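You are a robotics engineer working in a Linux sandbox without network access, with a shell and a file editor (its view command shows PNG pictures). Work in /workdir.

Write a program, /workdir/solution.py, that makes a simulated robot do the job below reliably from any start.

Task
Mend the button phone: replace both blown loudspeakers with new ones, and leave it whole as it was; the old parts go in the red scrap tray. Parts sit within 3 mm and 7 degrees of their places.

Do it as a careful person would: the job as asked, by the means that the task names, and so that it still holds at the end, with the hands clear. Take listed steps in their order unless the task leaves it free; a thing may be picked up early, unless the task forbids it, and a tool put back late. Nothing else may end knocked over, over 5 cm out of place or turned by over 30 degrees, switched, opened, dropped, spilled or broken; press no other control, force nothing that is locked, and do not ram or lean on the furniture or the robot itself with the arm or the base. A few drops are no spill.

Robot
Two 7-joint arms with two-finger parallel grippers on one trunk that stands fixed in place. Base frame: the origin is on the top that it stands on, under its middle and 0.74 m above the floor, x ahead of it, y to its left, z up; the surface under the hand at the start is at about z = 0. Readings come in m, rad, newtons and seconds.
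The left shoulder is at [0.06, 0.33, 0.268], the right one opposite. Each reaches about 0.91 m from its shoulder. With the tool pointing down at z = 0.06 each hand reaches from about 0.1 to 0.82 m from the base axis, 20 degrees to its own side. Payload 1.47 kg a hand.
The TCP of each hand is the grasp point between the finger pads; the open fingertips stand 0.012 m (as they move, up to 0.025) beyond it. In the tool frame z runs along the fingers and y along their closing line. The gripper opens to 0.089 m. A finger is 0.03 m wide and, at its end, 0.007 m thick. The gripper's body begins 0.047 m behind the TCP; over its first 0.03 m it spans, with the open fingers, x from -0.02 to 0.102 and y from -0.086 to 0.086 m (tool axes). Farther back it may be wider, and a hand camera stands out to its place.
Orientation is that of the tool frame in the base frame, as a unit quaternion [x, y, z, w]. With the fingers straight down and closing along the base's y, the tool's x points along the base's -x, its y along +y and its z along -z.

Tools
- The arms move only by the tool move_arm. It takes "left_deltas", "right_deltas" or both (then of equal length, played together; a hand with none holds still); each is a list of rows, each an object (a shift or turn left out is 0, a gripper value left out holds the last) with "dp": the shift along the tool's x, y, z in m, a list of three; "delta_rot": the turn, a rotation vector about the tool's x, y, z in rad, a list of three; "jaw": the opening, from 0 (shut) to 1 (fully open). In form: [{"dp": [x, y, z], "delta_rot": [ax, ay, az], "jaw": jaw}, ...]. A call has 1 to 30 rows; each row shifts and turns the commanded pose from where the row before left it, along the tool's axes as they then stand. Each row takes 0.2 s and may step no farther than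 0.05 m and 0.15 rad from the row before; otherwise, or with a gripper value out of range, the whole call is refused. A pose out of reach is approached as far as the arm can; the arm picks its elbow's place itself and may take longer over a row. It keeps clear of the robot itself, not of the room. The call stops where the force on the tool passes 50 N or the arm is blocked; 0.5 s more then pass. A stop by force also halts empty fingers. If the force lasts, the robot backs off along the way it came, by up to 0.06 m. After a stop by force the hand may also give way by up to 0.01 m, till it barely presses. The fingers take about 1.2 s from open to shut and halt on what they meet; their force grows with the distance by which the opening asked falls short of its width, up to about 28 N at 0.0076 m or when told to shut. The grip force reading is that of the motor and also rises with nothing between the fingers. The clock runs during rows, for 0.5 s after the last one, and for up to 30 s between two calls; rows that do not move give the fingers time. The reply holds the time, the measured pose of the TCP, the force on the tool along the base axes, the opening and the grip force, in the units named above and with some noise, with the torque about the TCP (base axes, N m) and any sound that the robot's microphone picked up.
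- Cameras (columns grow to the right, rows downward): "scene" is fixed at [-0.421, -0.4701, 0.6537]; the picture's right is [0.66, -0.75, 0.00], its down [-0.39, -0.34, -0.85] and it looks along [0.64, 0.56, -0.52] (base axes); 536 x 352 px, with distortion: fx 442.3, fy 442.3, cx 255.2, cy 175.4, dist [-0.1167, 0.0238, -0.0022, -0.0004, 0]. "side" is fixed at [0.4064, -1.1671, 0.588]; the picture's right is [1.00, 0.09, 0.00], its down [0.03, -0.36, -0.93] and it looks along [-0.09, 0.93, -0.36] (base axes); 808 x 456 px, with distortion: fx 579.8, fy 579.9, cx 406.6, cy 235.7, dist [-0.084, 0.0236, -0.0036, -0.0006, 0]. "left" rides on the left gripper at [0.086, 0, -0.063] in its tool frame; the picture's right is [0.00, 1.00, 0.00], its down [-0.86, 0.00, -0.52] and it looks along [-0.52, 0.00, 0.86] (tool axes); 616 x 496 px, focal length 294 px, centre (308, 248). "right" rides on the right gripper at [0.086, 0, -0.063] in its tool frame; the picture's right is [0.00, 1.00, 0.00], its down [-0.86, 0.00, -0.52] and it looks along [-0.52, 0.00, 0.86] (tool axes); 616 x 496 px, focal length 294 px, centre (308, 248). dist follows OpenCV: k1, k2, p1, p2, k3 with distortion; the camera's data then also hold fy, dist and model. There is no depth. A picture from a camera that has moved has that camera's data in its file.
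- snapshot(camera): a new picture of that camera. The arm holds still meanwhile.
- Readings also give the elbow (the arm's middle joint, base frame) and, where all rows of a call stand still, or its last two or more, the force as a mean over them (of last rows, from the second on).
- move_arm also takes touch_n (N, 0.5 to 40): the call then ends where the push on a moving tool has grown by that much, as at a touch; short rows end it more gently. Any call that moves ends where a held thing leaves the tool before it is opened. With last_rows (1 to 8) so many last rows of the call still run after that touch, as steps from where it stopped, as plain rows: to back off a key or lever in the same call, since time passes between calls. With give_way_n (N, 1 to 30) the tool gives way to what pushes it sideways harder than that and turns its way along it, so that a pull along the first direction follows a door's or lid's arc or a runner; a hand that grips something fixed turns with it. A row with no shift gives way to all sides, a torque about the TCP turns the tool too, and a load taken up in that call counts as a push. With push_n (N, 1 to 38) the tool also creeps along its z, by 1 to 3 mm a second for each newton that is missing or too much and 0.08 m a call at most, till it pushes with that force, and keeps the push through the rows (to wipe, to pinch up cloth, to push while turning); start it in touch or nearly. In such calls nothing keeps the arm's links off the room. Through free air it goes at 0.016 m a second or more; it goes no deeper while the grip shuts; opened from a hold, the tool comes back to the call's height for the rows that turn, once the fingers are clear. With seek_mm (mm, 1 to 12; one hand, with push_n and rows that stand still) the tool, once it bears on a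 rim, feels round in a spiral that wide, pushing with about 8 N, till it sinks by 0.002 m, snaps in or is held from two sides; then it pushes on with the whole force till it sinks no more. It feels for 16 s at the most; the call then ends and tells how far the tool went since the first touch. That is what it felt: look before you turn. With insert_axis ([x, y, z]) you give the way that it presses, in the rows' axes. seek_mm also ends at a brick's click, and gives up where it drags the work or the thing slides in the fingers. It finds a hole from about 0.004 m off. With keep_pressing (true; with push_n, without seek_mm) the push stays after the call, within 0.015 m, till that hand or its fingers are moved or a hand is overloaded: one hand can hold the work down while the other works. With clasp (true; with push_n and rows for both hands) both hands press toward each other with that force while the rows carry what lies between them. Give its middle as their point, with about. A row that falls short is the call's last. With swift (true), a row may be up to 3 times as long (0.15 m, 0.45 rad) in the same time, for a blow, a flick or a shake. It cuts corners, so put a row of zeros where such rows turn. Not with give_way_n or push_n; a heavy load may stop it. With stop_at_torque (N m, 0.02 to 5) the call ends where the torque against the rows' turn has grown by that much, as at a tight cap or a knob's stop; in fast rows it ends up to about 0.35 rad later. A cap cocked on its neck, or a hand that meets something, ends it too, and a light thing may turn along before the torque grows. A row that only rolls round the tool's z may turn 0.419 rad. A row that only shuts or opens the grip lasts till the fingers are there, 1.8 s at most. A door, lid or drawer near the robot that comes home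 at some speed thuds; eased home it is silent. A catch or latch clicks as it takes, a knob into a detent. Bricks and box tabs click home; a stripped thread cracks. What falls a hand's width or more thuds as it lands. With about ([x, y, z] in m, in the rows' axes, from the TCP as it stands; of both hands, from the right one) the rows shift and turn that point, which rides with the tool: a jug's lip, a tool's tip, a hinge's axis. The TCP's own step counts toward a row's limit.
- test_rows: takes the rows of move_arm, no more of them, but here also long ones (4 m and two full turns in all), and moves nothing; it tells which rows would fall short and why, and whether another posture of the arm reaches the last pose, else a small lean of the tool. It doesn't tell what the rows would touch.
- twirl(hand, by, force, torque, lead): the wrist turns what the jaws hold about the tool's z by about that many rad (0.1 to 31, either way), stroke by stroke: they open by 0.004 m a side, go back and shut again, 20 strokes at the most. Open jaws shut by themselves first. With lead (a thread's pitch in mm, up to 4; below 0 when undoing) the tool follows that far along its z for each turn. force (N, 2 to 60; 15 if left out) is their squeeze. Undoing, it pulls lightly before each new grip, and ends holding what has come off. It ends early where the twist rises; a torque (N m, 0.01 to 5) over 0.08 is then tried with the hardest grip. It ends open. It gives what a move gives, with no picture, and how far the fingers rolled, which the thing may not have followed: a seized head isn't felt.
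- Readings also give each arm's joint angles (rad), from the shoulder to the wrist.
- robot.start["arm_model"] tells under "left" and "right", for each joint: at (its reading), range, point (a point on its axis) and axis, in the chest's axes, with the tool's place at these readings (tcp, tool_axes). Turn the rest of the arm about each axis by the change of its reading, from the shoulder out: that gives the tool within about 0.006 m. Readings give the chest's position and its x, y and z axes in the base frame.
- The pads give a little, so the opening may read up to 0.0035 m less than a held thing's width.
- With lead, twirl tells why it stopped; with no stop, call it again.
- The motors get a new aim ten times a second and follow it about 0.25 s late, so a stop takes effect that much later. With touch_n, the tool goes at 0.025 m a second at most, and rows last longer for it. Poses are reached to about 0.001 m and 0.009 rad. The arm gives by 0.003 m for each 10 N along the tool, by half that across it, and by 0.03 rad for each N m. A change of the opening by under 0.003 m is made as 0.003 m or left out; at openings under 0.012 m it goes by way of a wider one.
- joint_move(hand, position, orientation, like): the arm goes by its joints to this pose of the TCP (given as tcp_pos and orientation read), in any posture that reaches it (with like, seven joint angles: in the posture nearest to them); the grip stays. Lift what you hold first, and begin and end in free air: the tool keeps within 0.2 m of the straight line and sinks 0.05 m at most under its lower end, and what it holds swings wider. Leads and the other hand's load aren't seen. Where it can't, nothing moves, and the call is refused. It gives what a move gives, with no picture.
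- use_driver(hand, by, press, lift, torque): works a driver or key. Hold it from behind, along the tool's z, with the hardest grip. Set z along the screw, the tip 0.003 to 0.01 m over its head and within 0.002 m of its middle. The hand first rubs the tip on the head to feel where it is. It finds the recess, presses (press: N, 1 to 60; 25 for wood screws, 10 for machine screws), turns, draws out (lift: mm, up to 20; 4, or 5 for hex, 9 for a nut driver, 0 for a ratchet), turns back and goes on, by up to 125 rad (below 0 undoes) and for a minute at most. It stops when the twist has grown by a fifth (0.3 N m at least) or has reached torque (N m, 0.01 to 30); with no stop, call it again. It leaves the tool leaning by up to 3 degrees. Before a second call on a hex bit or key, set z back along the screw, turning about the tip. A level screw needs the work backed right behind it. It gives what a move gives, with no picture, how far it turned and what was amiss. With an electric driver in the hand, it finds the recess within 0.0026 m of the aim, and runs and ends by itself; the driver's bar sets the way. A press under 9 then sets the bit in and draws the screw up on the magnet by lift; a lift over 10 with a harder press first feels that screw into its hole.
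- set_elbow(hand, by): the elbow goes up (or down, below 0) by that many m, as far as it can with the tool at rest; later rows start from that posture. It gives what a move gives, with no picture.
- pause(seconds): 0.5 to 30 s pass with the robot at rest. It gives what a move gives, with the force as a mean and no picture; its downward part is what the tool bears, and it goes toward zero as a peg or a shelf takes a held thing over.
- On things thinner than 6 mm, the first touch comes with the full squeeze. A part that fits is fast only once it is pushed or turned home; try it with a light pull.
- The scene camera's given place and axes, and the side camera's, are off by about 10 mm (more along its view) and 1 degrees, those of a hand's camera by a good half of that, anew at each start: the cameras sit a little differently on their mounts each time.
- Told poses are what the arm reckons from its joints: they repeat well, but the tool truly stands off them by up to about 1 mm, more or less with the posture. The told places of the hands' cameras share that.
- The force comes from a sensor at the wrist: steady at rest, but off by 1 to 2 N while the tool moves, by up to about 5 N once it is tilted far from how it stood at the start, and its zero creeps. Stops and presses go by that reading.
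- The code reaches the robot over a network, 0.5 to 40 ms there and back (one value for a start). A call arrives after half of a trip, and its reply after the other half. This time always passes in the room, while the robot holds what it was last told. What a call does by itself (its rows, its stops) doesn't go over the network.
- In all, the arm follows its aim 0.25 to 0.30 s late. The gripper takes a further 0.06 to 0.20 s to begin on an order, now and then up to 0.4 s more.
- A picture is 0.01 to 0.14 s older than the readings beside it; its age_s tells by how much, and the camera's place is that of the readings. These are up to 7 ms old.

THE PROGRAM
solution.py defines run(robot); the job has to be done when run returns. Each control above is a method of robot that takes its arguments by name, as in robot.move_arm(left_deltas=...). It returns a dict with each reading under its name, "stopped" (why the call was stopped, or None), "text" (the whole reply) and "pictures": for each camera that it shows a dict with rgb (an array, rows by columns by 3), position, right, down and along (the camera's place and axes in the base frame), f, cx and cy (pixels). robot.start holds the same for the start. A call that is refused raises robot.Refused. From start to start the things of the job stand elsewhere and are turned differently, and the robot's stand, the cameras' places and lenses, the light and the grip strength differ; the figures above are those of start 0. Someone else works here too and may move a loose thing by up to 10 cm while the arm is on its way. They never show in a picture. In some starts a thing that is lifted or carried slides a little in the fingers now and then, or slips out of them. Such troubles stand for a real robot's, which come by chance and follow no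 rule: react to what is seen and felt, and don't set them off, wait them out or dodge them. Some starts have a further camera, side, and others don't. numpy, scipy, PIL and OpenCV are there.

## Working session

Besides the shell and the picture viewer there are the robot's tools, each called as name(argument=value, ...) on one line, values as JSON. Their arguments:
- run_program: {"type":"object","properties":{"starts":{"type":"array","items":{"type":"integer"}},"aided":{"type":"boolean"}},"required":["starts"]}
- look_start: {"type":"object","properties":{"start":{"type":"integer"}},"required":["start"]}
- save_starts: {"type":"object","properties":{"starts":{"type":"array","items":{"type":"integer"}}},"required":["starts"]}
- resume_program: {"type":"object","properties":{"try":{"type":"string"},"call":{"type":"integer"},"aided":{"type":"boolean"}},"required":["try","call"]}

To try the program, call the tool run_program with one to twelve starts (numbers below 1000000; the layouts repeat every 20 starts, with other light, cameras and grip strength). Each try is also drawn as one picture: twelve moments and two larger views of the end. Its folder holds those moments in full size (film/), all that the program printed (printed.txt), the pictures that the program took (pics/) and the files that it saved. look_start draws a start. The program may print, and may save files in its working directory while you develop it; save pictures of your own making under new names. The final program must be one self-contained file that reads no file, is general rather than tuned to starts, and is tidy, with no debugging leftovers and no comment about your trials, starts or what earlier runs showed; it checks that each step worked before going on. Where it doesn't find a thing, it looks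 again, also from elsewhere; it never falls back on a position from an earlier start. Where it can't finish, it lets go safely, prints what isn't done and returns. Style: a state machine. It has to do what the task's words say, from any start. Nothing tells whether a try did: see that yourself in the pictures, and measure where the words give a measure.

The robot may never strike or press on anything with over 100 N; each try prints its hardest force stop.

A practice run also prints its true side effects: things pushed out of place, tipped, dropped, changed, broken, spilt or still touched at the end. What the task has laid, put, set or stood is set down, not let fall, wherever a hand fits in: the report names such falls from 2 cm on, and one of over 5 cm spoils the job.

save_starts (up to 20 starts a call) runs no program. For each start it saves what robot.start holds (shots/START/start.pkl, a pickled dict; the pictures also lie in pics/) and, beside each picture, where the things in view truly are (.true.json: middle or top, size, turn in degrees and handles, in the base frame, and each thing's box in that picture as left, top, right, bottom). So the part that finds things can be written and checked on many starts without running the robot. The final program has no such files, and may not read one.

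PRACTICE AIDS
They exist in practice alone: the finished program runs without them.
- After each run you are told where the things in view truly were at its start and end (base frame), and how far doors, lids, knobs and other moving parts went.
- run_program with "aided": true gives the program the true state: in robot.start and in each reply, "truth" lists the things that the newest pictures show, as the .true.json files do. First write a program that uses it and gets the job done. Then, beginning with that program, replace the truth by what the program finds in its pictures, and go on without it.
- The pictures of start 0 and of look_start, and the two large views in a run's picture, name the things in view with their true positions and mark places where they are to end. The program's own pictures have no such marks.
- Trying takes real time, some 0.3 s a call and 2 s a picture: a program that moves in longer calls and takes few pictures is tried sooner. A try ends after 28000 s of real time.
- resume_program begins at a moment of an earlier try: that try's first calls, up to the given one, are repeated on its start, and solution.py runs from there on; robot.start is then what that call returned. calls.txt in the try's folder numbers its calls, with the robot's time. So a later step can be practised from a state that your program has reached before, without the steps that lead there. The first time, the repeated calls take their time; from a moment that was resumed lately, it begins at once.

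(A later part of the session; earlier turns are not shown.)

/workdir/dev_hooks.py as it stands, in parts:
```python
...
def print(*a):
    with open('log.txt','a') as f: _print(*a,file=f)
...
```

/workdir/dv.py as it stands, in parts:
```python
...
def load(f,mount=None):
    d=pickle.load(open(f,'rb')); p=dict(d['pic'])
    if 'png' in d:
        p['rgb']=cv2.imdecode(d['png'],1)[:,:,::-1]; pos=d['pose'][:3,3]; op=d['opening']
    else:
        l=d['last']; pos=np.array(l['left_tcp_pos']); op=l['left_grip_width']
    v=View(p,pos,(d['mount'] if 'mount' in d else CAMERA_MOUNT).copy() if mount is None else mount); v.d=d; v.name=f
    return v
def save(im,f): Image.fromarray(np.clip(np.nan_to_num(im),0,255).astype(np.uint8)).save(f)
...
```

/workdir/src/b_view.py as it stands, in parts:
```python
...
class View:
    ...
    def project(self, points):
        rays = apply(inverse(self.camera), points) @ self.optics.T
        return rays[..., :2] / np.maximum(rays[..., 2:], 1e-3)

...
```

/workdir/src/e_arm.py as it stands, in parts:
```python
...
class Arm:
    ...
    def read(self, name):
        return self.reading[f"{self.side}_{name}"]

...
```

```bash
cd /workdir && sed -n 1,350p src/g_job.py
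```

```text
# ---------------------------------------------------------------- the job

ASIDE, SCRAP, HOME = "lay aside", "scrap", "fit"
HIGH, HOVER = 0.36, 0.105       # heights of the TCP: above the leaflet, above all parts
CARRY = 0.048                   # height of the underside of a carried part
CLOSED_TOP, TRAY_FLOOR = 0.0457, 0.004
GROUNDS = (0, 0.008, 0.016, 0.028, 0.042)   # bench, spares board, jig, circuit board, inner cover
LOOKOUTS = ((0.29, 0.18), (0.38, 0.05), (0.24, 0.02), (0.36, 0.32))     # on either side
LOOKOUT_HEIGHT = 0.45
PATIENCE = 7                    # troubles in one step before the job is given up
PRESSES = (24, 32, 40)          # forces with which a cover is pressed, one after the other
# A loudspeaker is gripped with this pitch of the tool, and this far off the middle of the fingers.
GRIP_STYLES = ((0, 0), (0, 0.008), (0, -0.008), (0.25, 0), (-0.25, 0))
FACE_DOWN_STYLES = ((-0.25, 0.006),)
TIPPING = 0.9                   # from below this tilt a loudspeaker falls onto its back
PITCH_RANGE = (-0.4, 1.15)      # of the tool, within which the hand stays clear of the bench
UPSIDE_DOWN = frame(turn=(np.pi, 0, 0))
PROBES = np.array([(0, 0), (0, 0), (1, 0), (-1, 0), (0, 1), (0, -1), (2, 0), (-2, 0),
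                   (1, 1), (-1, -1), (1, -1), (-1, 1)]) * 0.0008
FINGERPRINTS = np.vstack([rectangle((-0.017, 0.017), span, 0.002)
                          for span in ((0.016, 0.029), (-0.029, -0.016))])
DETOURS = [flat(0, 0, 0, bearing)[:3, 0] * distance
           for distance in (0.04, 0.08) for bearing in np.radians(np.arange(0, 360, 45))]


@dataclass(frozen=True)
class Kind:
    """How a kind of part is gripped and fitted."""
    model: Model
    sunk: float             # its top in the phone, below the top of the closed phone
    bite: float             # how far the fingertips reach below its top
    rim: float              # how much too high it may stand when it misses its place
    slack: float            # how much too high it may stand when it has found its place
    handles: tuple = (0,)   # where along its length it can be gripped, the best first
    catch: float = None     # where it is pressed to snap in, below its top


COVER = Kind(BACK_COVER, sunk=0.0, bite=0.011, rim=0.011, slack=0.003,
             handles=(0, 0.035, -0.035), catch=0.0)
INNER = Kind(INNER_COVER, sunk=0.0036, bite=0.0085, rim=0.01, slack=0.0028,
             handles=(SEAT, -SEAT), catch=0.011)
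CELL = Kind(BATTERY, sunk=0.0038, bite=0.007, rim=0.011, slack=0.0013, handles=(0, 0.015, -0.015))
NEW = Kind(NEW_SPEAKER, sunk=0.0077, bite=0.0058, rim=0.003, slack=0.001)
BLOWN = Kind(BLOWN_SPEAKER, sunk=0.0077, bite=0.0058, rim=0.003, slack=0.001)


@dataclass(eq=False)
class Part:
    name: str
    kind: Kind
    home: np.ndarray        # its place in the phone
    pose: np.ndarray        # where it was last seen or put

    @property
    def model(self):
        return self.kind.model

    @property
    def at_home(self):
        return gap(self.pose, self.home)[0] < 0.004


@dataclass
class Step:
    goal: str
    part: Part
    arm: Arm
    troubles: int = 0
    failed: list = field(default_factory=list)      # grips that came to nothing


class Job:
    """The state machine.  Each state is a method that returns the next state."""

    def __init__(self, robot):
        self.robot = robot
        self.arms = [Arm(robot, "left"), Arm(robot, "right")]
        self.main = self.arm = None     # the arm that works on the phone; the one now at work
        self.phone = self.tray = self.bench = None
        self.parts, self.steps, self.troubles = [], [], 0
        self.in_hand = None             # pose of the held part in the tool frame
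        self.tried = []                 # places at which the hand has set something down, or tried to
        self.view = None

    def run(self):
        state = self.survey
        while state:
            try:
                state = state()
            except (Trouble, self.robot.Refused) as trouble:
                print(f"trouble: {trouble}")
                state = self.after_trouble()

    @property
    def step(self):
        return self.steps[0]

    @property
    def part(self):
        return self.step.part

    # ------------------------------------------------------------ states

    def survey(self):
        """Finds the phone, the tray and the new loudspeakers from above."""
        self.arm, views, speakers = None, [], []
        for arm in self.arms:
            arm.move(at_height(arm.aim, HIGH))
        for arm in sorted(self.arms, key=lambda arm: arm.sign * arm.aim[1, 3]):
            self.go_to_lookout(arm, LOOKOUTS[0])
        for lookout in LOOKOUTS:
            for arm in self.arms:
                if lookout != LOOKOUTS[0]:
                    self.take_over(arm)
                    self.go_to_lookout(arm, lookout)
                for view in arm.looks_past_fingers():
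                    views.append(view)
                    if self.phone is None:
                        self.phone = first(BACK_COVER.find(view, view.camera, 0.45, [CLOSED_TOP]))
                    if self.tray is None:
                        self.tray = first(TRAY.find(view, view.camera, 0.45, [TRAY.height / 2]))
                    if len(speakers) < 2:
                        found = NEW_SPEAKER.find(view, view.camera, 0.45, [NEW_SPEAKER.height])
                        speakers = list(distinct(speakers + on_bench(view, found), 0.035))
            if self.phone is not None and self.tray is not None and len(speakers) >= 2:
                self.main = self.arms[0] if self.phone[1, 3] > 0 else self.arms[1]
                return partial(self.plan, views, speakers[:2])
        raise Trouble("the phone, the tray or a new loudspeaker is not to be seen")

    def plan(self, views, speakers):
        """Measures the phone, maps the bench, and lists the steps."""
        self.take_over(self.main)
        self.phone = self.calibrate(at_height(self.phone, CLOSED_TOP))
        self.bench = Bench(views, self.phone)

        def part(name, kind, along=0.0, pose=None):
            home = self.phone @ frame((along, 0, -kind.sunk))
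            return Part(name, kind, home, home if pose is None else pose)

        layers = [part("back cover", COVER), part("battery", CELL), part("inner cover", INNER)]
        blown = [part("blown loudspeaker", BLOWN, along) for along in (SEAT, -SEAT)]
        new = [part("new loudspeaker", NEW, along, pose)
               for along, pose in zip((SEAT, -SEAT), speakers)]
        self.parts = layers + blown + new
        self.steps = [Step(goal, part, self.main)
                      for goal, parts in ((ASIDE, layers), (SCRAP, blown), (HOME, new + layers[::-1]))
                      for part in parts]
        return self.locate

    def locate(self):
        """Looks at the part from close above, and seeks it if it has gone."""
        part = self.part
        self.take_over(self.step.arm)
        if not self.arm.calibrated:
            self.calibrate(self.parts[0].pose)
        for _ in range(4):
            above = first(pose for pose in self.grips() if self.can_grip(pose))
            if above is None:
                return self.change_hands
            expected = part.pose
            self.hover(expected, heading_and_lean(above))
            seen = self.recognise(part, self.view)
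            if seen is None:
                self.step.failed.append(above)
            part.pose = self.seek(part) if seen is None else seen
            if seen is not None and apart(seen, expected) < 0.025:
                return self.grip
        raise Trouble(f"the {part.name} is not where it seemed to be")

    def change_hands(self):
        """Leaves a part that this arm cannot reach to the other one."""
        step = self.step
        if step.arm is not self.main:
            self.steps.pop(0)
            raise Trouble(f"neither hand reaches the {step.part.name}")
        self.steps.insert(0, Step(ASIDE, step.part, self.other(step.arm)))
        return self.locate

    def grip(self):
        """Takes the part and lifts it."""
        part, arm = self.part, self.arm
        grip = first(pose for pose in self.grips(self.view) if self.can_grip(pose))
        if grip is None:
            return self.change_hands
        self.step.failed.append(grip)
        arm.move(at_height(grip, max(HOVER, grip[2, 3] + 0.03)),
                 shifted(grip, (part.kind.bite + 0.014) * UP), opening=part.model.width + 0.012)
        if arm.feel(grip, force=4, step=0.003):
            least_bite = -0.002 if part.kind is BLOWN or tilt_of(part.pose) > 0.2 else 0.0015
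            if part.kind.bite - (arm.pose[2, 3] - grip[2, 3]) < least_bite:
                raise Trouble(f"the fingers met something beside the {part.name}")
            arm.move(shifted(arm.aim, 0.001 * UP))
        arm.set_opening(0)
        if not self.fingers_on(part):
            arm.set_opening(part.model.width + 0.012)
            raise Trouble(f"the fingers missed the {part.name}")
        self.step.failed.pop()
        self.in_hand = self.centred(part, inverse(arm.pose) @ part.pose)
        arm.move(shifted(arm.aim, 0.016 * UP), step=0.004)
        self.lift()
        return self.deliver

    def deliver(self):
        return {ASIDE: self.lay_aside, SCRAP: self.scrap, HOME: self.insert}[self.step.goal]

    def lay_aside(self):
        place = first(pose for pose in self.free_places() if self.can_put(pose))
        if place is None:
            raise Trouble(f"there is no room for the {self.part.name}")
        self.carry(place)
        self.look_at_grip()
        self.set_down(place)
        return self.next_step

    def scrap(self):
        """Sets the part down in the tray, and sees that it lies there."""
        for _ in range(4):
            place = first(pose for pose in self.tray_places() if self.can_put(pose))
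            if place is None:
                self.step.arm = self.other(self.arm)
                self.steps.insert(0, Step(ASIDE, self.part, self.arm))
                return self.lay_aside
            self.carry(place)
            shift = self.find_tray()
            if np.linalg.norm(shift) < 0.02:
                break
        else:
            raise Trouble("the tray is not where it seemed to be")
        place = shifted(place, shift)
        self.carry(place)
        self.set_down(place)
        view = self.arm.look()
        around = view.shows(is_red, apply(place, disc(0, 0.02, None).outline)).mean()
        within = view.shows(is_red, apply(place, disc(0, 0.004, None).outline)).mean()
        if around < 0.5 or within > 0.7:
            raise Trouble(f"the {self.part.name} does not lie in the tray")
        return self.next_step

    def insert(self):
        """Lowers the part into its place by feel, and lets go."""
        part, arm = self.part, self.arm
        home = self.turned_for_reach(part.home) if part.model.round else part.home
        self.check_squareness()
        self.carry(home)
        for count, offset in enumerate(PROBES):
            if count % 4 == 0:
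                self.look_at_grip()
                self.check_squareness()
            target = home @ frame((*offset, 0)) @ inverse(self.in_hand)
            clear = shifted(target, (part.kind.rim + 0.002) * UP)
            arm.move(clear, step=0.01)
            met = arm.feel(shifted(target, -0.004 * UP))
            self.check_grip()
            if met and (arm.pose @ self.in_hand)[2, 3] - home[2, 3] < part.kind.slack:
                part.pose = part.home
                self.let_go()
                return self.inspect if part.kind.catch is None else self.press
            arm.move(clear, step=0.01)
        raise Trouble(f"the {part.name} does not go into its place")

    def press(self):
        """Presses a cover in its middle with the fingertips till it snaps in."""
        part, arm = self.part, self.arm
        if not self.lies_at_home(part.kind.slack):
            raise Trouble(f"the {part.name} lies askew on the phone")
        down = hand_pose(part.home[:3, 3], heading_and_lean(arm.aim)[0])
        down = shifted(down, (fingertip(0.02) - part.kind.catch) * UP)
        arm.move(shifted(down, 0.03 * UP), shifted(down, 0.007 * UP), opening=0.02, rest=3)
        for force in PRESSES:
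            arm.feel(shifted(down, -0.02 * UP), force, step=0.0008)
            if arm.heard("snap"):
                break
        with suppress(Trouble):     # the relief of the fingers can be mistaken for a slip
            arm.move(shifted(down, 0.02 * UP), step=0.01)
        return self.inspect

    def inspect(self):
        if not self.lies_at_home(0.0008):
            raise Trouble(f"the {self.part.name} is not home")
        return self.next_step

    def next_step(self):
        step = self.steps.pop(0)
        print(f"done: {step.goal} the {step.part.name}")
        return self.locate if self.steps else self.withdraw

    def after_trouble(self):
        counter = self.step if self.steps else self
        counter.troubles += 1
        if counter.troubles > PATIENCE:
            return self.give_up
        return self.recover if self.steps else self.survey

    def recover(self):
        """Takes the step up again; a part that would not go in is first laid down to be gripped anew."""
        if self.in_hand is not None:
            self.part.pose = self.arm.pose @ self.in_hand
            if self.fingers_on(self.part):
                self.lift()
                if self.step.goal == HOME:
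                    self.steps.insert(0, Step(ASIDE, self.part, self.arm))
                return self.deliver
            self.in_hand = None
            self.part.pose = self.fallen(self.part.pose)
        self.rise()
        return self.locate

    def give_up(self):
        """Tells what is left, and sets down what is held."""
        for step in self.steps:
            print(f"NOT DONE: {step.goal} the {step.part.name}")
        if not self.steps:
            print("NOT DONE: the phone was not opened")
        if self.in_hand is not None:
            with suppress(Trouble, self.robot.Refused):
                self.arm.feel(self.raised(self.arm.aim, -0.005), step=0.002)
            with suppress(Trouble, self.robot.Refused):
                self.let_go()
        return self.withdraw

    def withdraw(self):
        with suppress(Trouble, self.robot.Refused):
            if self.arm:
                self.arm.move(at_height(self.arm.aim, max(self.arm.aim[2, 3], 0.25)))
        return None

    # ------------------------------------------------------------ moving about

    def other(self, arm):
        return self.arms[arm is self.arms[0]]

    def go_to_lookout(self, arm, lookout):
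        if arm.aim[2, 3] < HIGH - 0.01:
            arm.move(at_height(arm.aim, HIGH))
        arm.swing(overlook(lookout[0], arm.sign * lookout[1], LOOKOUT_HEIGHT))

    def take_over(self, arm):
        """Gives this arm the bench; the other one waits high up on its own side."""
        if arm is self.arm:
            return
        idle = self.other(arm)
        busy = [pose for pose in (self.phone, self.tray) if pose is not None]
        for azimuth, radius in ((0, 0.3), (0.3, 0.35), (0.6, 0.38)):
            azimuth *= idle.sign
            spot = idle.shoulder + radius * np.array([np.cos(azimuth), np.sin(azimuth)])
            rest = hand_pose((*spot, HIGH), azimuth - idle.sign * 2.3)
            if all(apart(rest, pose) > 0.33 for pose in busy):
                break
        idle.move(at_height(idle.aim, HIGH))
        idle.swing(rest)
```

```bash
cd /workdir && sed -n 350,700p src/g_job.py
```

```text
        idle.swing(rest)
        self.arm = arm
        arm.move(at_height(arm.aim, HIGH))
        arm.swing(hand_pose((0.3, arm.sign * 0.08, HIGH), -arm.sign * np.pi / 2))

    def route(self, target):
        """The way to a pose: first up, then across, around or over tall things, then down."""
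        height = max(self.arm.aim[2, 3], target[2, 3], HOVER if self.in_hand is None else 0)
        start, end = at_height(self.arm.aim, height), at_height(target, height)
        if self.bench is None or height >= HIGH - 0.01:
            return start, end, target
        straight = self.arm.path([end], 0.04, 0.4)[0]
        detours = ([shifted(straight[len(straight) // 2], shift), end] for shift in DETOURS)
        way = first(way for way in chain([[end]], detours) if self.is_clear(way))
        return start, *(way or [at_height(start, HIGH), at_height(end, HIGH)]), target

    def is_clear(self, way):
        """Whether the hand stays off tall things, or no closer to them than at the way's ends."""
        room = [self.bench.room_for_hand(pose) for pose in self.arm.path(way, 0.03, 0.3)[0]]
        return min(room) > min(room[0], room[-1], 0) - 0.015

    def rise(self):
        self.arm.move(at_height(self.arm.aim, max(self.arm.aim[2, 3], HOVER)))

    def hover(self, pose, attitude):
        """Looks at a pose from close above, with this heading and lean of the tool."""
        above = hand_pose(pose[:3, 3], *attitude) @ frame((0, 0, -0.07))
        above = at_height(above, max(above[2, 3], 0.09))
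        self.arm.move(*self.route(above), opening=0.07, rest=1)
        self.view = self.arm.look()

    def holding_pose(self, place):
        """The tool's pose at which the held part stands at this place, or will tip over there."""
        model, held = self.part.model, self.in_hand
        if model.round:
            tool = hand_pose((0, 0, 0), yaw_of(place), (0, righting(held)[0], 0))
            tool = shifted(tool, place[:3, 3] - model.middle(tool @ held))
        elif lean_of(held) > 0.15:
            tool = levelled(place) @ inverse(levelled(UPSIDE_DOWN @ held)) @ UPSIDE_DOWN
        else:
            tool = levelled(place) @ inverse(held)
        return self.raised(tool, place[2, 3] - model.height)

    def raised(self, tool, height):
        """The tool's pose moved up or down till the held part and the fingers end at this height."""
        model, held = self.part.model, tool @ self.in_hand
        depth = (model.height * abs(held[2, 2]) + model.length * np.sin(tilt_of(held))) / 2
        corners = apply(tool, [(x, 0, fingertip(model.width)) for x in (-0.015, 0.015)])
        return shifted(tool, (height - min(model.middle(held)[2] - depth, *corners[:, 2])) * UP)

    def lift(self):
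        self.arm.move(self.raised(self.arm.aim, CARRY), step=0.03, rest=1)
        self.check_grip()

    def carry(self, place):
        self.arm.move(*self.route(self.raised(self.holding_pose(place), CARRY)), step=0.03, rest=1)
        self.check_grip()

    def set_down(self, place):
        """Lowers the held part till it stands, and lets go."""
        arm, target = self.arm, self.holding_pose(place)
        self.tried.append(place)
        met = (arm.feel(shifted(target, 0.004 * UP), force=4, step=0.004)
               or arm.feel(shifted(target, -0.012 * UP)))
        self.check_grip()
        if not met or arm.pose[2, 3] - target[2, 3] > 0.005:
            raise Trouble(f"the {self.part.name} found no level ground to stand on")
        self.part.pose = place
        self.let_go()

    def let_go(self):
        self.arm.move(shifted(self.arm.aim, 0.0005 * UP))
        self.arm.set_opening(min(self.arm.opening + 0.012, FULL_OPENING))
        self.in_hand = None
        self.rise()

    # ------------------------------------------------------------ choosing poses

    def grips(self, view=None):
        """Tool poses for gripping the part, the most promising first."""
        part, arm, kind = self.part, self.arm, self.part.kind
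        back = frame((0, 0, -fingertip(part.model.width)))
        if part.at_home and tilt_of(part.pose) < 0.15 or not part.model.round:
            pose = part.pose if tilt_of(part.pose) > 0.05 else levelled(part.pose)
            grips = []
            for handle in np.roll(kind.handles, -len(self.step.failed)):
                grip = pose @ frame((handle, 0, -kind.bite)) @ UPSIDE_DOWN @ back
                grips += sorted((grip, grip @ flat(0, 0, 0, np.pi)), key=lambda p: abs(arm.twist(p)))
            return grips
        bite = kind.bite - part.model.height / 2 + 0.0025 * np.sin(tilt_of(part.pose))
        spot = part.model.middle(part.pose) - bite * UP
        headings = np.arctan2(*part.pose[1::-1, 2]) + np.radians(np.arange(0, 360, 15))
        styles = FACE_DOWN_STYLES if tilt_of(part.pose) > 2.2 else GRIP_STYLES
        grips = [hand_pose(spot + 0.005 * abs(pitch) * UP, heading, (0, pitch, 0))
                 @ back @ frame((offset, 0, 0))
                 for pitch, offset in styles for heading in headings]
        grips = [grip for grip in grips if abs(arm.twist(grip)) < WRIST_RANGE]
        return self.varied(sorted(grips, key=lambda grip: self.awkwardness(grip, view)))

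    def awkwardness(self, grip, view):
        """How badly this grip on a loudspeaker suits the arm, the things around it and its tilt."""
        part, arm = self.part, self.arm
        middle, tips = part.model.middle(part.pose), apply(grip, (0, 0, fingertip(part.model.width)))
        outward = (tips[:2] - arm.shoulder) @ (grip[:2, 3] - tips[:2]) > 0
        cost = 0.15 * abs(arm.twist(grip) - arm.twist(arm.aim)) + (4 if outward else 8) * lean_of(grip)
        cost += 60 * np.linalg.norm(tips[:2] - middle[:2])
        cost += (max(0.02 - self.bench.room_for_hand(grip), 0) / 0.04) ** 2
        cost += 10 * self.touches_phone(grip)
        cost += 2 * sum(gap(grip, failed)[1] < 0.4 for failed in self.step.failed)
        cost += 20 * max(righting(inverse(grip) @ part.pose)[1] - TIPPING, 0)
        if np.sin(tilt_of(part.pose)) > 0.2:
            toward_camera, toward_finger = grip[:3, :2].T @ part.pose[:3, 2]
            cost += 6 * abs(toward_finger) - (2 * toward_camera if view is None else 0)
        elif view is not None:
            ground = flat(*tips[:2], middle[2] - part.model.height / 2, heading_and_lean(grip)[0])
            cost += 6 * (1 - view.shows(is_bare, apply(ground, FINGERPRINTS)).mean())
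        return cost

    @staticmethod
    def varied(poses):
        """The first few poses that differ well from each other."""
        kept = []
        for pose in poses:
            if all(gap(pose, other)[1] > 0.6 or abs(pose[2, 0] - other[2, 0]) > 0.1 for other in kept):
                kept.append(pose)
        return kept[:16]

    def can_grip(self, grip):
        return self.arm.reaches(*self.route(grip))

    def can_put(self, place):
        target = self.holding_pose(place)
        return self.arm.reaches(*self.route(self.raised(target, CARRY)), target)

    def turned_for_reach(self, place):
        """Of a place and its half turn, the one that twists the wrist less."""
        return min((place, place @ flat(0, 0, 0, np.pi)),
                   key=lambda pose: abs(self.arm.twist(self.holding_pose(pose))))

    def free_places(self):
        """Places on the bare bench for the held part, the handiest first."""
        model, bench = self.part.model, self.bench
        taken = np.zeros(bench.SHAPE, bool)
        for pose, thing in [(self.tray, TRAY)] + [(part.pose, part.model) for part in self.parts
                                                  if part is not self.part]:
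            margin = 0.04 if thing.round else 0.02
            taken |= bench.covered(pose, thing.length + margin, thing.width + margin)
        rated, handle = [], self.handle()
        for turn in np.pi / 4 * np.arange(-2, 3):
            yaw = yaw_of(self.phone) + turn
            points = bench.bare_places(model, handle, yaw, taken)
            hand = apply(flat(0, 0, 0, yaw), (handle, 0, 0)) + points
            fair = bench.room_at(hand) > 0.09
            for arm in self.arms:
                distance = np.linalg.norm(hand[:, :2] - arm.shoulder, axis=1)
                fair &= (distance > 0.215) & ((distance < 0.65) | (arm not in (self.arm, self.main)))
            cost = np.linalg.norm(points[:, :2] - self.phone[:2, 3], axis=1) + 0.06 * abs(turn)
            for tried in self.tried:
                cost += 0.1 * (np.linalg.norm(points[:, :2] - tried[:2, 3], axis=1) < 0.05)
            rated += [(c, *point[:2], yaw) for c, point in zip(cost[fair], points[fair])]
        places = (flat(x, y, model.height, yaw) for _, x, y, yaw in sorted(rated))
        if model.round:
            places = map(self.turned_for_reach, places)
        places = (place for place in places if self.hand_fits(self.holding_pose(place)))
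        return sorted(islice(distinct(places, 0.04), 16),
                      key=lambda place: not self.is_clear([self.holding_pose(place)]))

    def hand_fits(self, tool):
        return self.bench.room_for_hand(tool) > 0 and not self.touches_phone(tool)

    def touches_phone(self, tool):
        points = apply(inverse(self.phone) @ tool, HAND)
        return ((abs(points[:, :2]) < np.array(JIG) / 2).all(axis=1) & (points[:, 2] < 0)).any()

    def tray_places(self):
        """Places on the tray's floor for the held loudspeaker, the handiest first."""
        floor = at_height(self.tray, TRAY_FLOOR + self.part.model.height)
        others = [part.pose for part in self.parts if part.kind is BLOWN and part is not self.part]
        places = [floor @ frame((x, y, 0)) for y in (0, 0.012, -0.012) for x in (0.022, -0.022)]
        places = [place for place in places if all(apart(place, other) > 0.036 for other in others)]
        places.sort(key=lambda place: sum(apart(place, tried) < 0.01 for tried in self.tried))
        return [self.turned_for_reach(place @ flat(0, 0, 0, turn))
                for turn in (0, np.pi / 2) for place in places]

    # ------------------------------------------------------------ looking and feeling

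    def calibrate(self, cover):
        """Measures how the camera sits on the hand by views of the back cover; returns its pose."""
        arm, views, poses = self.arm, [], []
        heading = min((yaw_of(cover), yaw_of(cover) + np.pi),
                      key=lambda heading: abs(wrap(heading - arm.azimuth(cover))))
        for along, roll, pitch in ((0, 0, 0), (0, 1.1, 0), (0, -1.1, 0), (0, 0, 0.45),
                                   (0.03, 0, 0), (-0.03, 0, 0)):
            target = hand_pose(cover[:3, 3], heading + roll, (0, pitch, 0)) @ frame((along, 0, -0.075))
            if abs(arm.twist(target)) > WRIST_RANGE or not arm.reaches(*self.route(target)):
                continue
            arm.move(*self.route(target), opening=FULL_OPENING, rest=1)
            view = arm.look()
            near = [flat(0, 0, 0, yaw_of(cover) + turn) for turn in (-0.07, 0, 0.07)]
            heights = [cover[2, 3] + 0.007 * step for step in range(-2, 3)]
            pose = first(BACK_COVER.find(view, cover, 0.05, heights, near))
            if pose is not None:
                views.append(view)
                poses.append(pose)
                cover = flat(*pose[:2, 3], cover[2, 3], yaw_of(pose))
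        if len(views) < 4:
            raise Trouble("the back cover could not be seen from enough sides")
        arm.calibrated = True
        return levelled(fit_mount(BACK_COVER, cover, views, poses))

    def recognise(self, part, view, span=0.13):
        """The part's pose if the view shows it within span of where it was, or None."""
        model = part.model
        if part.kind is BLOWN and part.at_home and not self.step.troubles:
            return part.home
        tops = [ground + model.height for ground in GROUNDS]
        found = [] if part.kind is BLOWN else model.confirm(view, [part.pose])
        found = found or model.find(view, part.pose, span, tops)
        if part.kind is BLOWN:
            found = [view.along_sight(pose, self.fallen(view.along_sight(pose, tops[3]))[2, 3])
                     for pose in found]
        elif part.kind is NEW:
            found = [view.settled(pose, tops, 0.0035 * (tilt_of(pose) < 0.1)) for pose in found]
        twins = [other.pose for other in self.parts if other.kind is part.kind and other is not part]
        found = [pose for pose in found if all(apart(pose, twin) > 0.015 for twin in twins)]
        return min(found, key=lambda pose: apart(pose, part.pose), default=None)

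    def fallen(self, pose):
        """Where the part would lie if it fell straight down from this pose."""
        along, across = abs(apply(inverse(self.phone), pose[:3, 3])[:2])
        on_phone = along < BACK_COVER.length / 2 and across < BACK_COVER.width / 2
        return at_height(levelled(pose), GROUNDS[3 if on_phone else 0] + self.part.model.height)

    def overviews(self):
        """Yields views from above: first from over the hand's place, then from the lookouts."""
        arm = self.arm
        for height in (0.2, 0.33):
            above = at_height(arm.aim, height)
            if arm.reaches(above):
                arm.move(above, rest=1)
                yield arm.look()
        for x, y in LOOKOUTS:
            for side in (1, -1):
                with suppress(self.robot.Refused):
                    self.go_to_lookout(arm, (x, side * min(y, 0.15)))
                    yield arm.look()

    def seek(self, part):
        for view in self.overviews():
            pose = self.recognise(part, view, 0.25)
            if pose is not None:
                return pose
        raise Trouble(f"the {part.name} is not to be seen")

    def find_tray(self):
        """Looks where the tray stands now; returns how it has shifted, with what lies in it."""
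        for view in chain([self.arm.look()], self.overviews()):
            pose = first(TRAY.find(view, self.tray, 0.15))
            if pose is not None:
                shift = (pose - self.tray)[:3, 3]
                for part in self.parts:
                    if apart(part.pose, self.tray) < TRAY.width / 2 and np.linalg.norm(shift) > 0.02:
                        part.pose = shifted(part.pose, shift)
                self.tray = pose
                return shift
        raise Trouble("the tray is not to be seen")

    def lies_at_home(self, slack):
        """Looks whether the part lies in its place, at most slack too high at any point."""
        part = self.part
        self.hover(part.home, (heading_and_lean(self.arm.aim)[0], (0, 0, 0)))
        pose = first(part.model.confirm(self.view, [part.home]))
        if pose is None:
            return False
        if part.model.round:
            pose = self.view.settled(pose, [part.home[2, 3]], 0.003)
        part.pose, off = pose, inverse(part.home) @ pose
        rise = off[2, 3] + max(tilt_of(off) - 0.01, 0) * part.model.length
        return np.linalg.norm(off[:2, 3]) < 0.0015 and rise < slack

    def fingers_on(self, part):
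        return abs(self.arm.opening - part.model.width) < 0.004

    def check_grip(self):
        if not self.fingers_on(self.part):
            raise Trouble(f"the {self.part.name} has slipped out")

    def check_squareness(self):
        if lean_of(self.in_hand) > 0.15 or self.depth_of_bite() < 0.003:
            raise Trouble(f"the {self.part.name} sits badly between the fingers")

    @staticmethod
    def centred(part, in_hand):
        """The pose in the hand after the fingers have squared the part between them."""
        held = UPSIDE_DOWN @ in_hand
        pitch = np.arctan2(held[0, 2], held[2, 2])
        turn = 0 if part.model.round or held[0, 0] > 0 else np.pi
        return UPSIDE_DOWN @ frame((held[0, 3], 0, held[2, 3]), (0, pitch, 0)) @ flat(0, 0, 0, turn)

    def handle(self):
        """Where along its length the held part is gripped."""
        return apply(inverse(self.in_hand), (0, 0, fingertip(self.arm.opening)))[0]

    def depth_of_bite(self):
        return fingertip(self.arm.opening) - apply(self.in_hand, (self.handle(), 0, 0))[2]

    def look_at_grip(self):
        """Measures how the held part sits between the fingers."""
        if self.part.kind is BLOWN:
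            return
        model, view = self.part.model, self.arm.look()
        held = view.tool @ self.in_hand
        pose = first(model.confirm(view, [held], GRIPPED, shown=0.8))
        if pose is None:
            handle = frame((self.handle(), 0, 0))
            guesses = [held @ handle @ frame((x, 0, z), (0, pitch, 0)) @ inverse(handle)
                       for x in np.arange(-0.009, 0.01, 0.003) for z in (0, -0.003)
                       for pitch in (0, -0.15, 0.15)]
            pose = first(model.confirm(view, guesses, GRIPPED, shown=0.7))
        if pose is not None:
            if model.round:
                pose = view.settled(pose, [held[2, 3]], 0.002)
            self.in_hand = inverse(view.tool) @ pose


def righting(held):
    """How to pitch the tool so that a held loudspeaker tips toward its back; and the tilt then left."""
    tilt = np.arctan2(held[0, 2], -held[2, 2])
    if tilt < -2.2:
        tilt += 2 * np.pi
    pitch = np.clip(tilt - 0.7 * np.sign(tilt), *PITCH_RANGE) if abs(tilt) > TIPPING else 0
    return pitch, abs(tilt - pitch)


def on_bench(view, poses):
    """Those of the loudspeakers that the view shows with bench around them, at its height."""
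    ring = disc(0, 0.024, None).outline
    poses = [pose for pose in poses if view.shows(is_bench, pose[:3, 3] + ring).mean() > 0.45]
    return [view.along_sight(pose, NEW_SPEAKER.height + 0.004) for pose in poses]


def run(robot):
    Job(robot).run()
```

```bash
cd /workdir && ls runs | tail -20 && cat runs/022_start0/log.txt | tail -50; echo ------; tail -40 runs/022_start11/log.txt; cat dv.py; cat tmp/c1.py; cat tmp/c2.py
```

```text
018_start19
018_start2
018_start3
018_start5
018_start8
019_start13
019_start16
019_start18
019_start2
019_start3
019_start6
020_start0
020_start11
020_start16
021_start0
021_start11
021_start16
022_start0
022_start11
022_start15
0s survey  
      look v001 
      look v002 
      look v003 
      look v004 
12s plan  
      look v005 
      look v006 
      look v007 
      look v008 
      look v009 
      look v010 
    calibrate (array([275.3, 159.6,  45.2,   0. ,   0. , -89.9]), array([ 3.3, -1.1,  9.5,  0.5,  0.1,  0. ]))
40s locate new loudspeaker left
      look v011 [([0.077, -0.058, 0.005], 178.0, 0), ([0.397, 0.078, 0.005], 174.0, 0)]
    recognise (array([ 76.7, -58.2,  10. ,  -1. ,  -0.5,   5.8]), '', '')
45s locate new loudspeaker left
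      look v012 [([0.077, -0.058, 0.005], 178.0, 0), ([0.397, 0.078, 0.005], 174.0, 0)]
    recognise (array([ 76.9, -58.3,  10. ,  -0.8,  -0.5,   5.8]), '', '')
48s grip new loudspeaker left
       51.3 {'touch_n': 4}   [ 84.7 -67.7  28.4] [-0.3, -0.3, 0.1] 0.034
place [444.  140.   10.    0.    0.  -89.9] (np.float64(1.15), np.float64(1.7263664984415379))
      look v013 [([0.444, 0.14, 0.059], 173.0, 80), ([0.397, 0.078, 0.005], 174.0, 0)]
       63.3 {'touch_n': 4}   [443.3 160.9  32.6] [-0.3, -0.1, -0.1] 0.0216
       65.3 {'touch_n': 3.0} row 7 (left hand): touch  [442.9 160.6  27.9] [-0.3, -0.2, 0.2] 0.0216
    set_down [444.  140.   10.    0.    0.  -89.9]
      look v014 [([0.442, 0.143, 0.011], 179.0, 90), ([0.397, 0.078, 0.005], 174.0, 0)]
TRUE after [0.442, 0.143, 0.011] 90 179.0
      look v015 [([0.442, 0.143, 0.011], 179.0, 90), ([0.397, 0.078, 0.005], 174.0, 0)]
      look v016 [([0.442, 0.143, 0.011], 179.0, 90), ([0.397, 0.078, 0.005], 174.0, 0)]
      look v017 [([0.442, 0.143, 0.011], 179.0, 90), ([0.397, 0.078, 0.005], 174.0, 0)]
      look v018 [([0.442, 0.143, 0.011], 179.0, 90), ([0.397, 0.078, 0.005], 174.0, 0)]
84s grip new loudspeaker left
       91.3 {'touch_n': 4}   [442.  143.3  34.7] [-0.3, -0.3, 0.1] 0.0336
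place [408.    4.   10.    0.    0.  -89.9] (np.float64(0.8722059812216536), np.float64(0.7))
      look v019 [([0.408, 0.005, 0.061], -146.0, 140), ([0.397, 0.078, 0.005], 174.0, 0)]
       102.2 {'touch_n': 4}   [408.2  21.8  31.5] [-0.3, -0.6, -0.2] 0.022
       104.0 {'touch_n': 3.0} row 7 (left hand): touch  [408.8  22.1  27.6] [-0.1, -0.3, 0.6] 0.022
    set_down [408.    4.   10.    0.    0.  -89.9]
      look v020 
------
0s survey  
      look v001 
      look v002 
      look v003 
      look v004 
17s plan  
      look v005 
      look v006 
      look v007 
      look v008 
      look v009 
      look v010 
    calibrate (array([274.9, 160.4,  45.4,   0. ,   0. , -89.9]), array([-3.2, -2.9, 13.4,  0.2,  0. ,  0. ]))
45s locate new loudspeaker left
      look v011 [([0.356, 0.199, 0.005], 13.0, 0), ([0.323, -0.024, 0.013], -29.0, 0)]
    recognise (array([323.1, -23.4,  18. ,   0.8,  -0.4,  -0. ]), '', '')
49s locate new loudspeaker left
      look v012 [([0.356, 0.199, 0.005], 13.0, 0), ([0.323, -0.024, 0.013], -29.0, 0)]
    recognise (array([323.2, -23.5,  18. ,  -0.1,   0.3,  -0. ]), '', '')
52s grip new loudspeaker left
       56.1 {'touch_n': 4}   [316.5 -33.2  36.9] [-0.1, 0.0, 0.0] 0.0341
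place [408.  140.   10.    0.    0.  -89.9] (np.float64(1.15), np.float64(1.7379947844485337))
      look v013 [([0.356, 0.199, 0.005], 13.0, 0), ([0.408, 0.139, 0.061], 1.0, 80)]
       68.2 {'touch_n': 4}   [408.  161.6  31.4] [0.8, 0.3, 0.6] 0.022
       70.1 {'touch_n': 3.0} row 7 (left hand): touch  [407.9 161.5  26.9] [0.8, 0.2, 1.4] 0.022
    set_down [408.  140.   10.    0.    0.  -89.9]
      look v014 [([0.356, 0.199, 0.005], 13.0, 0), ([0.409, 0.141, 0.011], -1.0, 90)]
TRUE after [0.409, 0.141, 0.011] 90 -1.0
      look v015 [([0.356, 0.199, 0.005], 13.0, 0), ([0.409, 0.141, 0.011], -1.0, 90)]
      look v016 [([0.356, 0.199, 0.005], 13.0, 0), ([0.409, 0.141, 0.011], -1.0, 90)]
      look v017 [([0.356, 0.199, 0.005], 13.0, 0), ([0.409, 0.141, 0.011], -1.0, 90)]
      look v018 [([0.356, 0.199, 0.005], 13.0, 0), ([0.409, 0.141, 0.011], -1.0, 90)]
90s grip new loudspeaker left
       96.8 {'touch_n': 4}   [409.6 141.   32.7] [-0.1, 0.1, 0.0] 0.0335
place [432.  204.   10.    0.    0.  -89.9] (np.float64(0.8722142900484848), np.float64(0.7))
      look v019 [([0.356, 0.199, 0.005], 13.0, 0), ([0.432, 0.204, 0.061], -10.0, 140)]
       107.7 {'touch_n': 4}   [432.3 220.6  30.6] [0.6, 0.3, 0.4] 0.0217
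       109.5 {'touch_n': 3.0} row 7 (left hand): touch  [432.4 221.1  27.7] [0.7, 0.4, 1.4] 0.0217
    set_down [432.  204.   10.    0.    0.  -89.9]
      look v020 
# development helpers for vision
import pickle,glob,sys,os
sys.path.insert(0,"/workdir")
_src=''.join(open(f).read()+'\n' for f in sorted(glob.glob('/workdir/src/[a-d]_*.py')))
exec(compile(_src,'vision','exec'),globals())
from PIL import Image
MODE=os.environ.get('MODE','A')
def load(f,mount=None):
    d=pickle.load(open(f,'rb')); p=dict(d['pic'])
    if 'png' in d:
        p['rgb']=cv2.imdecode(d['png'],1)[:,:,::-1]; pos=d['pose'][:3,3]; op=d['opening']
    else:
        l=d['last']; pos=np.array(l['left_tcp_pos']); op=l['left_grip_width']
    v=View(p,pos,(d['mount'] if 'mount' in d else CAMERA_MOUNT).copy() if mount is None else mount); v.d=d; v.name=f
    return v
def save(im,f): Image.fromarray(np.clip(np.nan_to_num(im),0,255).astype(np.uint8)).save(f)
def ortho(v,pose,L,W,res):
    u,w=np.meshgrid(np.arange(-L/2,L/2+1e-9,res),np.arange(W/2,-W/2-1e-9,-res))
    return v.colours(v.project(apply(pose,np.dstack([u,w,0*u]))))
def grid(im,L,W,res,step=0.01):
    im=np.nan_to_num(im).copy()
    for u in np.arange(-int(L/2/step)*step,L/2,step):
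        c=int(round((u+L/2)/res)); im[::4,c]=(255,255,0)
    for w in np.arange(-int(W/2/step)*step,W/2,step):
        r=int(round((W/2-w)/res)); im[r,::4]=(255,255,0)
    return im
exec(open('/workdir/dv.py').read())
ims=[]
def crop(f,p,h=50,k=3):
    v=load(f); c=v.project(np.array(p)).astype(int); im=np.pad(v.rgb,((h,h),(h,h),(0,0)))[c[1]:c[1]+2*h,c[0]:c[0]+2*h]
    return cv2.resize(im,None,fx=k,fy=k,interpolation=cv2.INTER_CUBIC)
r='runs/019_start13/v%03d.pkl'
a=[crop(r%i,(.312,-.032,.011)) for i in (24,34,44,84,88)]
b=[crop(r%89,(.32,.195,.066))]+[crop(r%i,(.321,.196,.011)) for i in (90,95,100)]+[crop(r%22,(.231,-.255,.009))]
c=[crop(r%i,(.225,y,.033)) for i,y in((17,.061),(20,.159))]+[crop(r%21,(.231,-.255,.053)),crop(r%23,(.391,-.107,.005)),crop(r%25,(.312,-.032,.011))]
save(np.vstack([np.hstack(x) for x in (a,b,c)]),'tmp/a.png')
exec(open('/workdir/dv.py').read())
UD=frame(turn=(np.pi,0,0))
ims=[]
for s in (0,11):
  for f in sorted(glob.glob(f'runs/021_start{s}/v*.pkl')):
    v=load(f)
    if v.d['in_hand'] is None: continue
    P=v.tool@v.d['in_hand']; h=60
    c=v.project(P[:3,3]).astype(int); im=np.pad(v.rgb,((h,h),(h,h),(0,0)))[c[1]:c[1]+2*h,c[0]:c[0]+2*h]
    im=np.ascontiguousarray(cv2.resize(im*1.5,None,fx=3,fy=3,interpolation=cv2.INTER_CUBIC))
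    r=[(agreement(NEW_SPEAKER,p,v),p) for p in [fit(NEW_SPEAKER,v.tool@frame(v.d['in_hand'][:3,3]*(1,1,0)+(0,0,z))@frame(turn=(0,a,0))@UD,v,(0.004,0.001,0.003,0.005,0.3,0.01),(4,3,2)) for z in (.02,.024) for a in (-.6,-.3,0,.3,.6)]]
    a,p=max(r,key=lambda x:x[0]); H=inverse(v.tool)@p
    for q in (v.project(apply(p,disc(0,.011,None).outline))-c+h+.5)*3: cv2.circle(im,tuple(q.astype(int)),1,(0,255,0))
    B=v.d['in_hand']
    print(f,round(a,2),np.round(H[:3,3]*1e3,1),round(np.degrees(np.arctan2(H[0,2],-H[2,2]))),'believed',np.round(B[:3,3]*1e3,1),round(np.degrees(np.arctan2(B[0,2],-B[2,2]))))
    ims.append(im)
ims+=[ims[0]*0]*(-len(ims)%5)
save(np.vstack([np.hstack(ims[i:i+5]) for i in range(0,len(ims),5)]),'tmp/a.png')
```

```bash
cd /workdir && cat > tmp/c3.py <<'E'
exec(open('/workdir/dv.py').read())
def crop(f,p,h=50,k=3):
    v=load(f); c=v.project(np.array(p)).astype(int); im=np.pad(v.rgb,((h,h),(h,h),(0,0)))[c[1]:c[1]+2*h,c[0]:c[0]+2*h]
    return cv2.resize(im,None,fx=k,fy=k,interpolation=cv2.INTER_CUBIC)
r='runs/022_start0/v%03d.pkl'
a=[crop(r%i,(.442,.143,.011)) for i in (14,15,16,17,18)]
b=[crop(r%13,(.444,.14,.059)),crop(r%19,(.408,.005,.061)),crop(r%20,(.408,.004,.005))]
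r='runs/022_start11/v%03d.pkl'
b+=[crop(r%19,(.432,.204,.061)),crop(r%20,(.432,.204,.005))]
c=[crop(r%i,(.409,.141,.011)) for i in (14,15,16,17,18)]
save(np.vstack([np.hstack(x) for x in (a,b,c)]),'tmp/a.png')
for s in (0,11): print(load(f'runs/022_start{s}/v020.pkl').d['truth'])
E
python tmp/c3.py; ls runs/022_start0; cat runs/022_start0/printed.txt | tail
```

```text
[]
[]
calls.txt
film
film.png
log.txt
pics
printed.txt
solution.py
v001.pkl
v002.pkl
v003.pkl
v004.pkl
v005.pkl
v006.pkl
v007.pkl
v008.pkl
v009.pkl
v010.pkl
v011.pkl
v012.pkl
v013.pkl
v014.pkl
v015.pkl
v016.pkl
v017.pkl
v018.pkl
v019.pkl
v020.pkl
  File "solution.py", line 1541, in run
    n=turn(turned(want),where); views('after',n)
                                ~~~~~^^^^^^^^^^^
  File "solution.py", line 1514, in views
    t=true(); print('TRUE',tag,t['centre'],t['tilt'],t['yaw'])
  File "solution.py", line 1512, in true
    return min((t for t in T if t['name']=='new loudspeaker'),key=lambda t:np.linalg.norm(np.array(t['centre'][:2])-part.pose[:2,3]))
ValueError: min() iterable argument is empty
```

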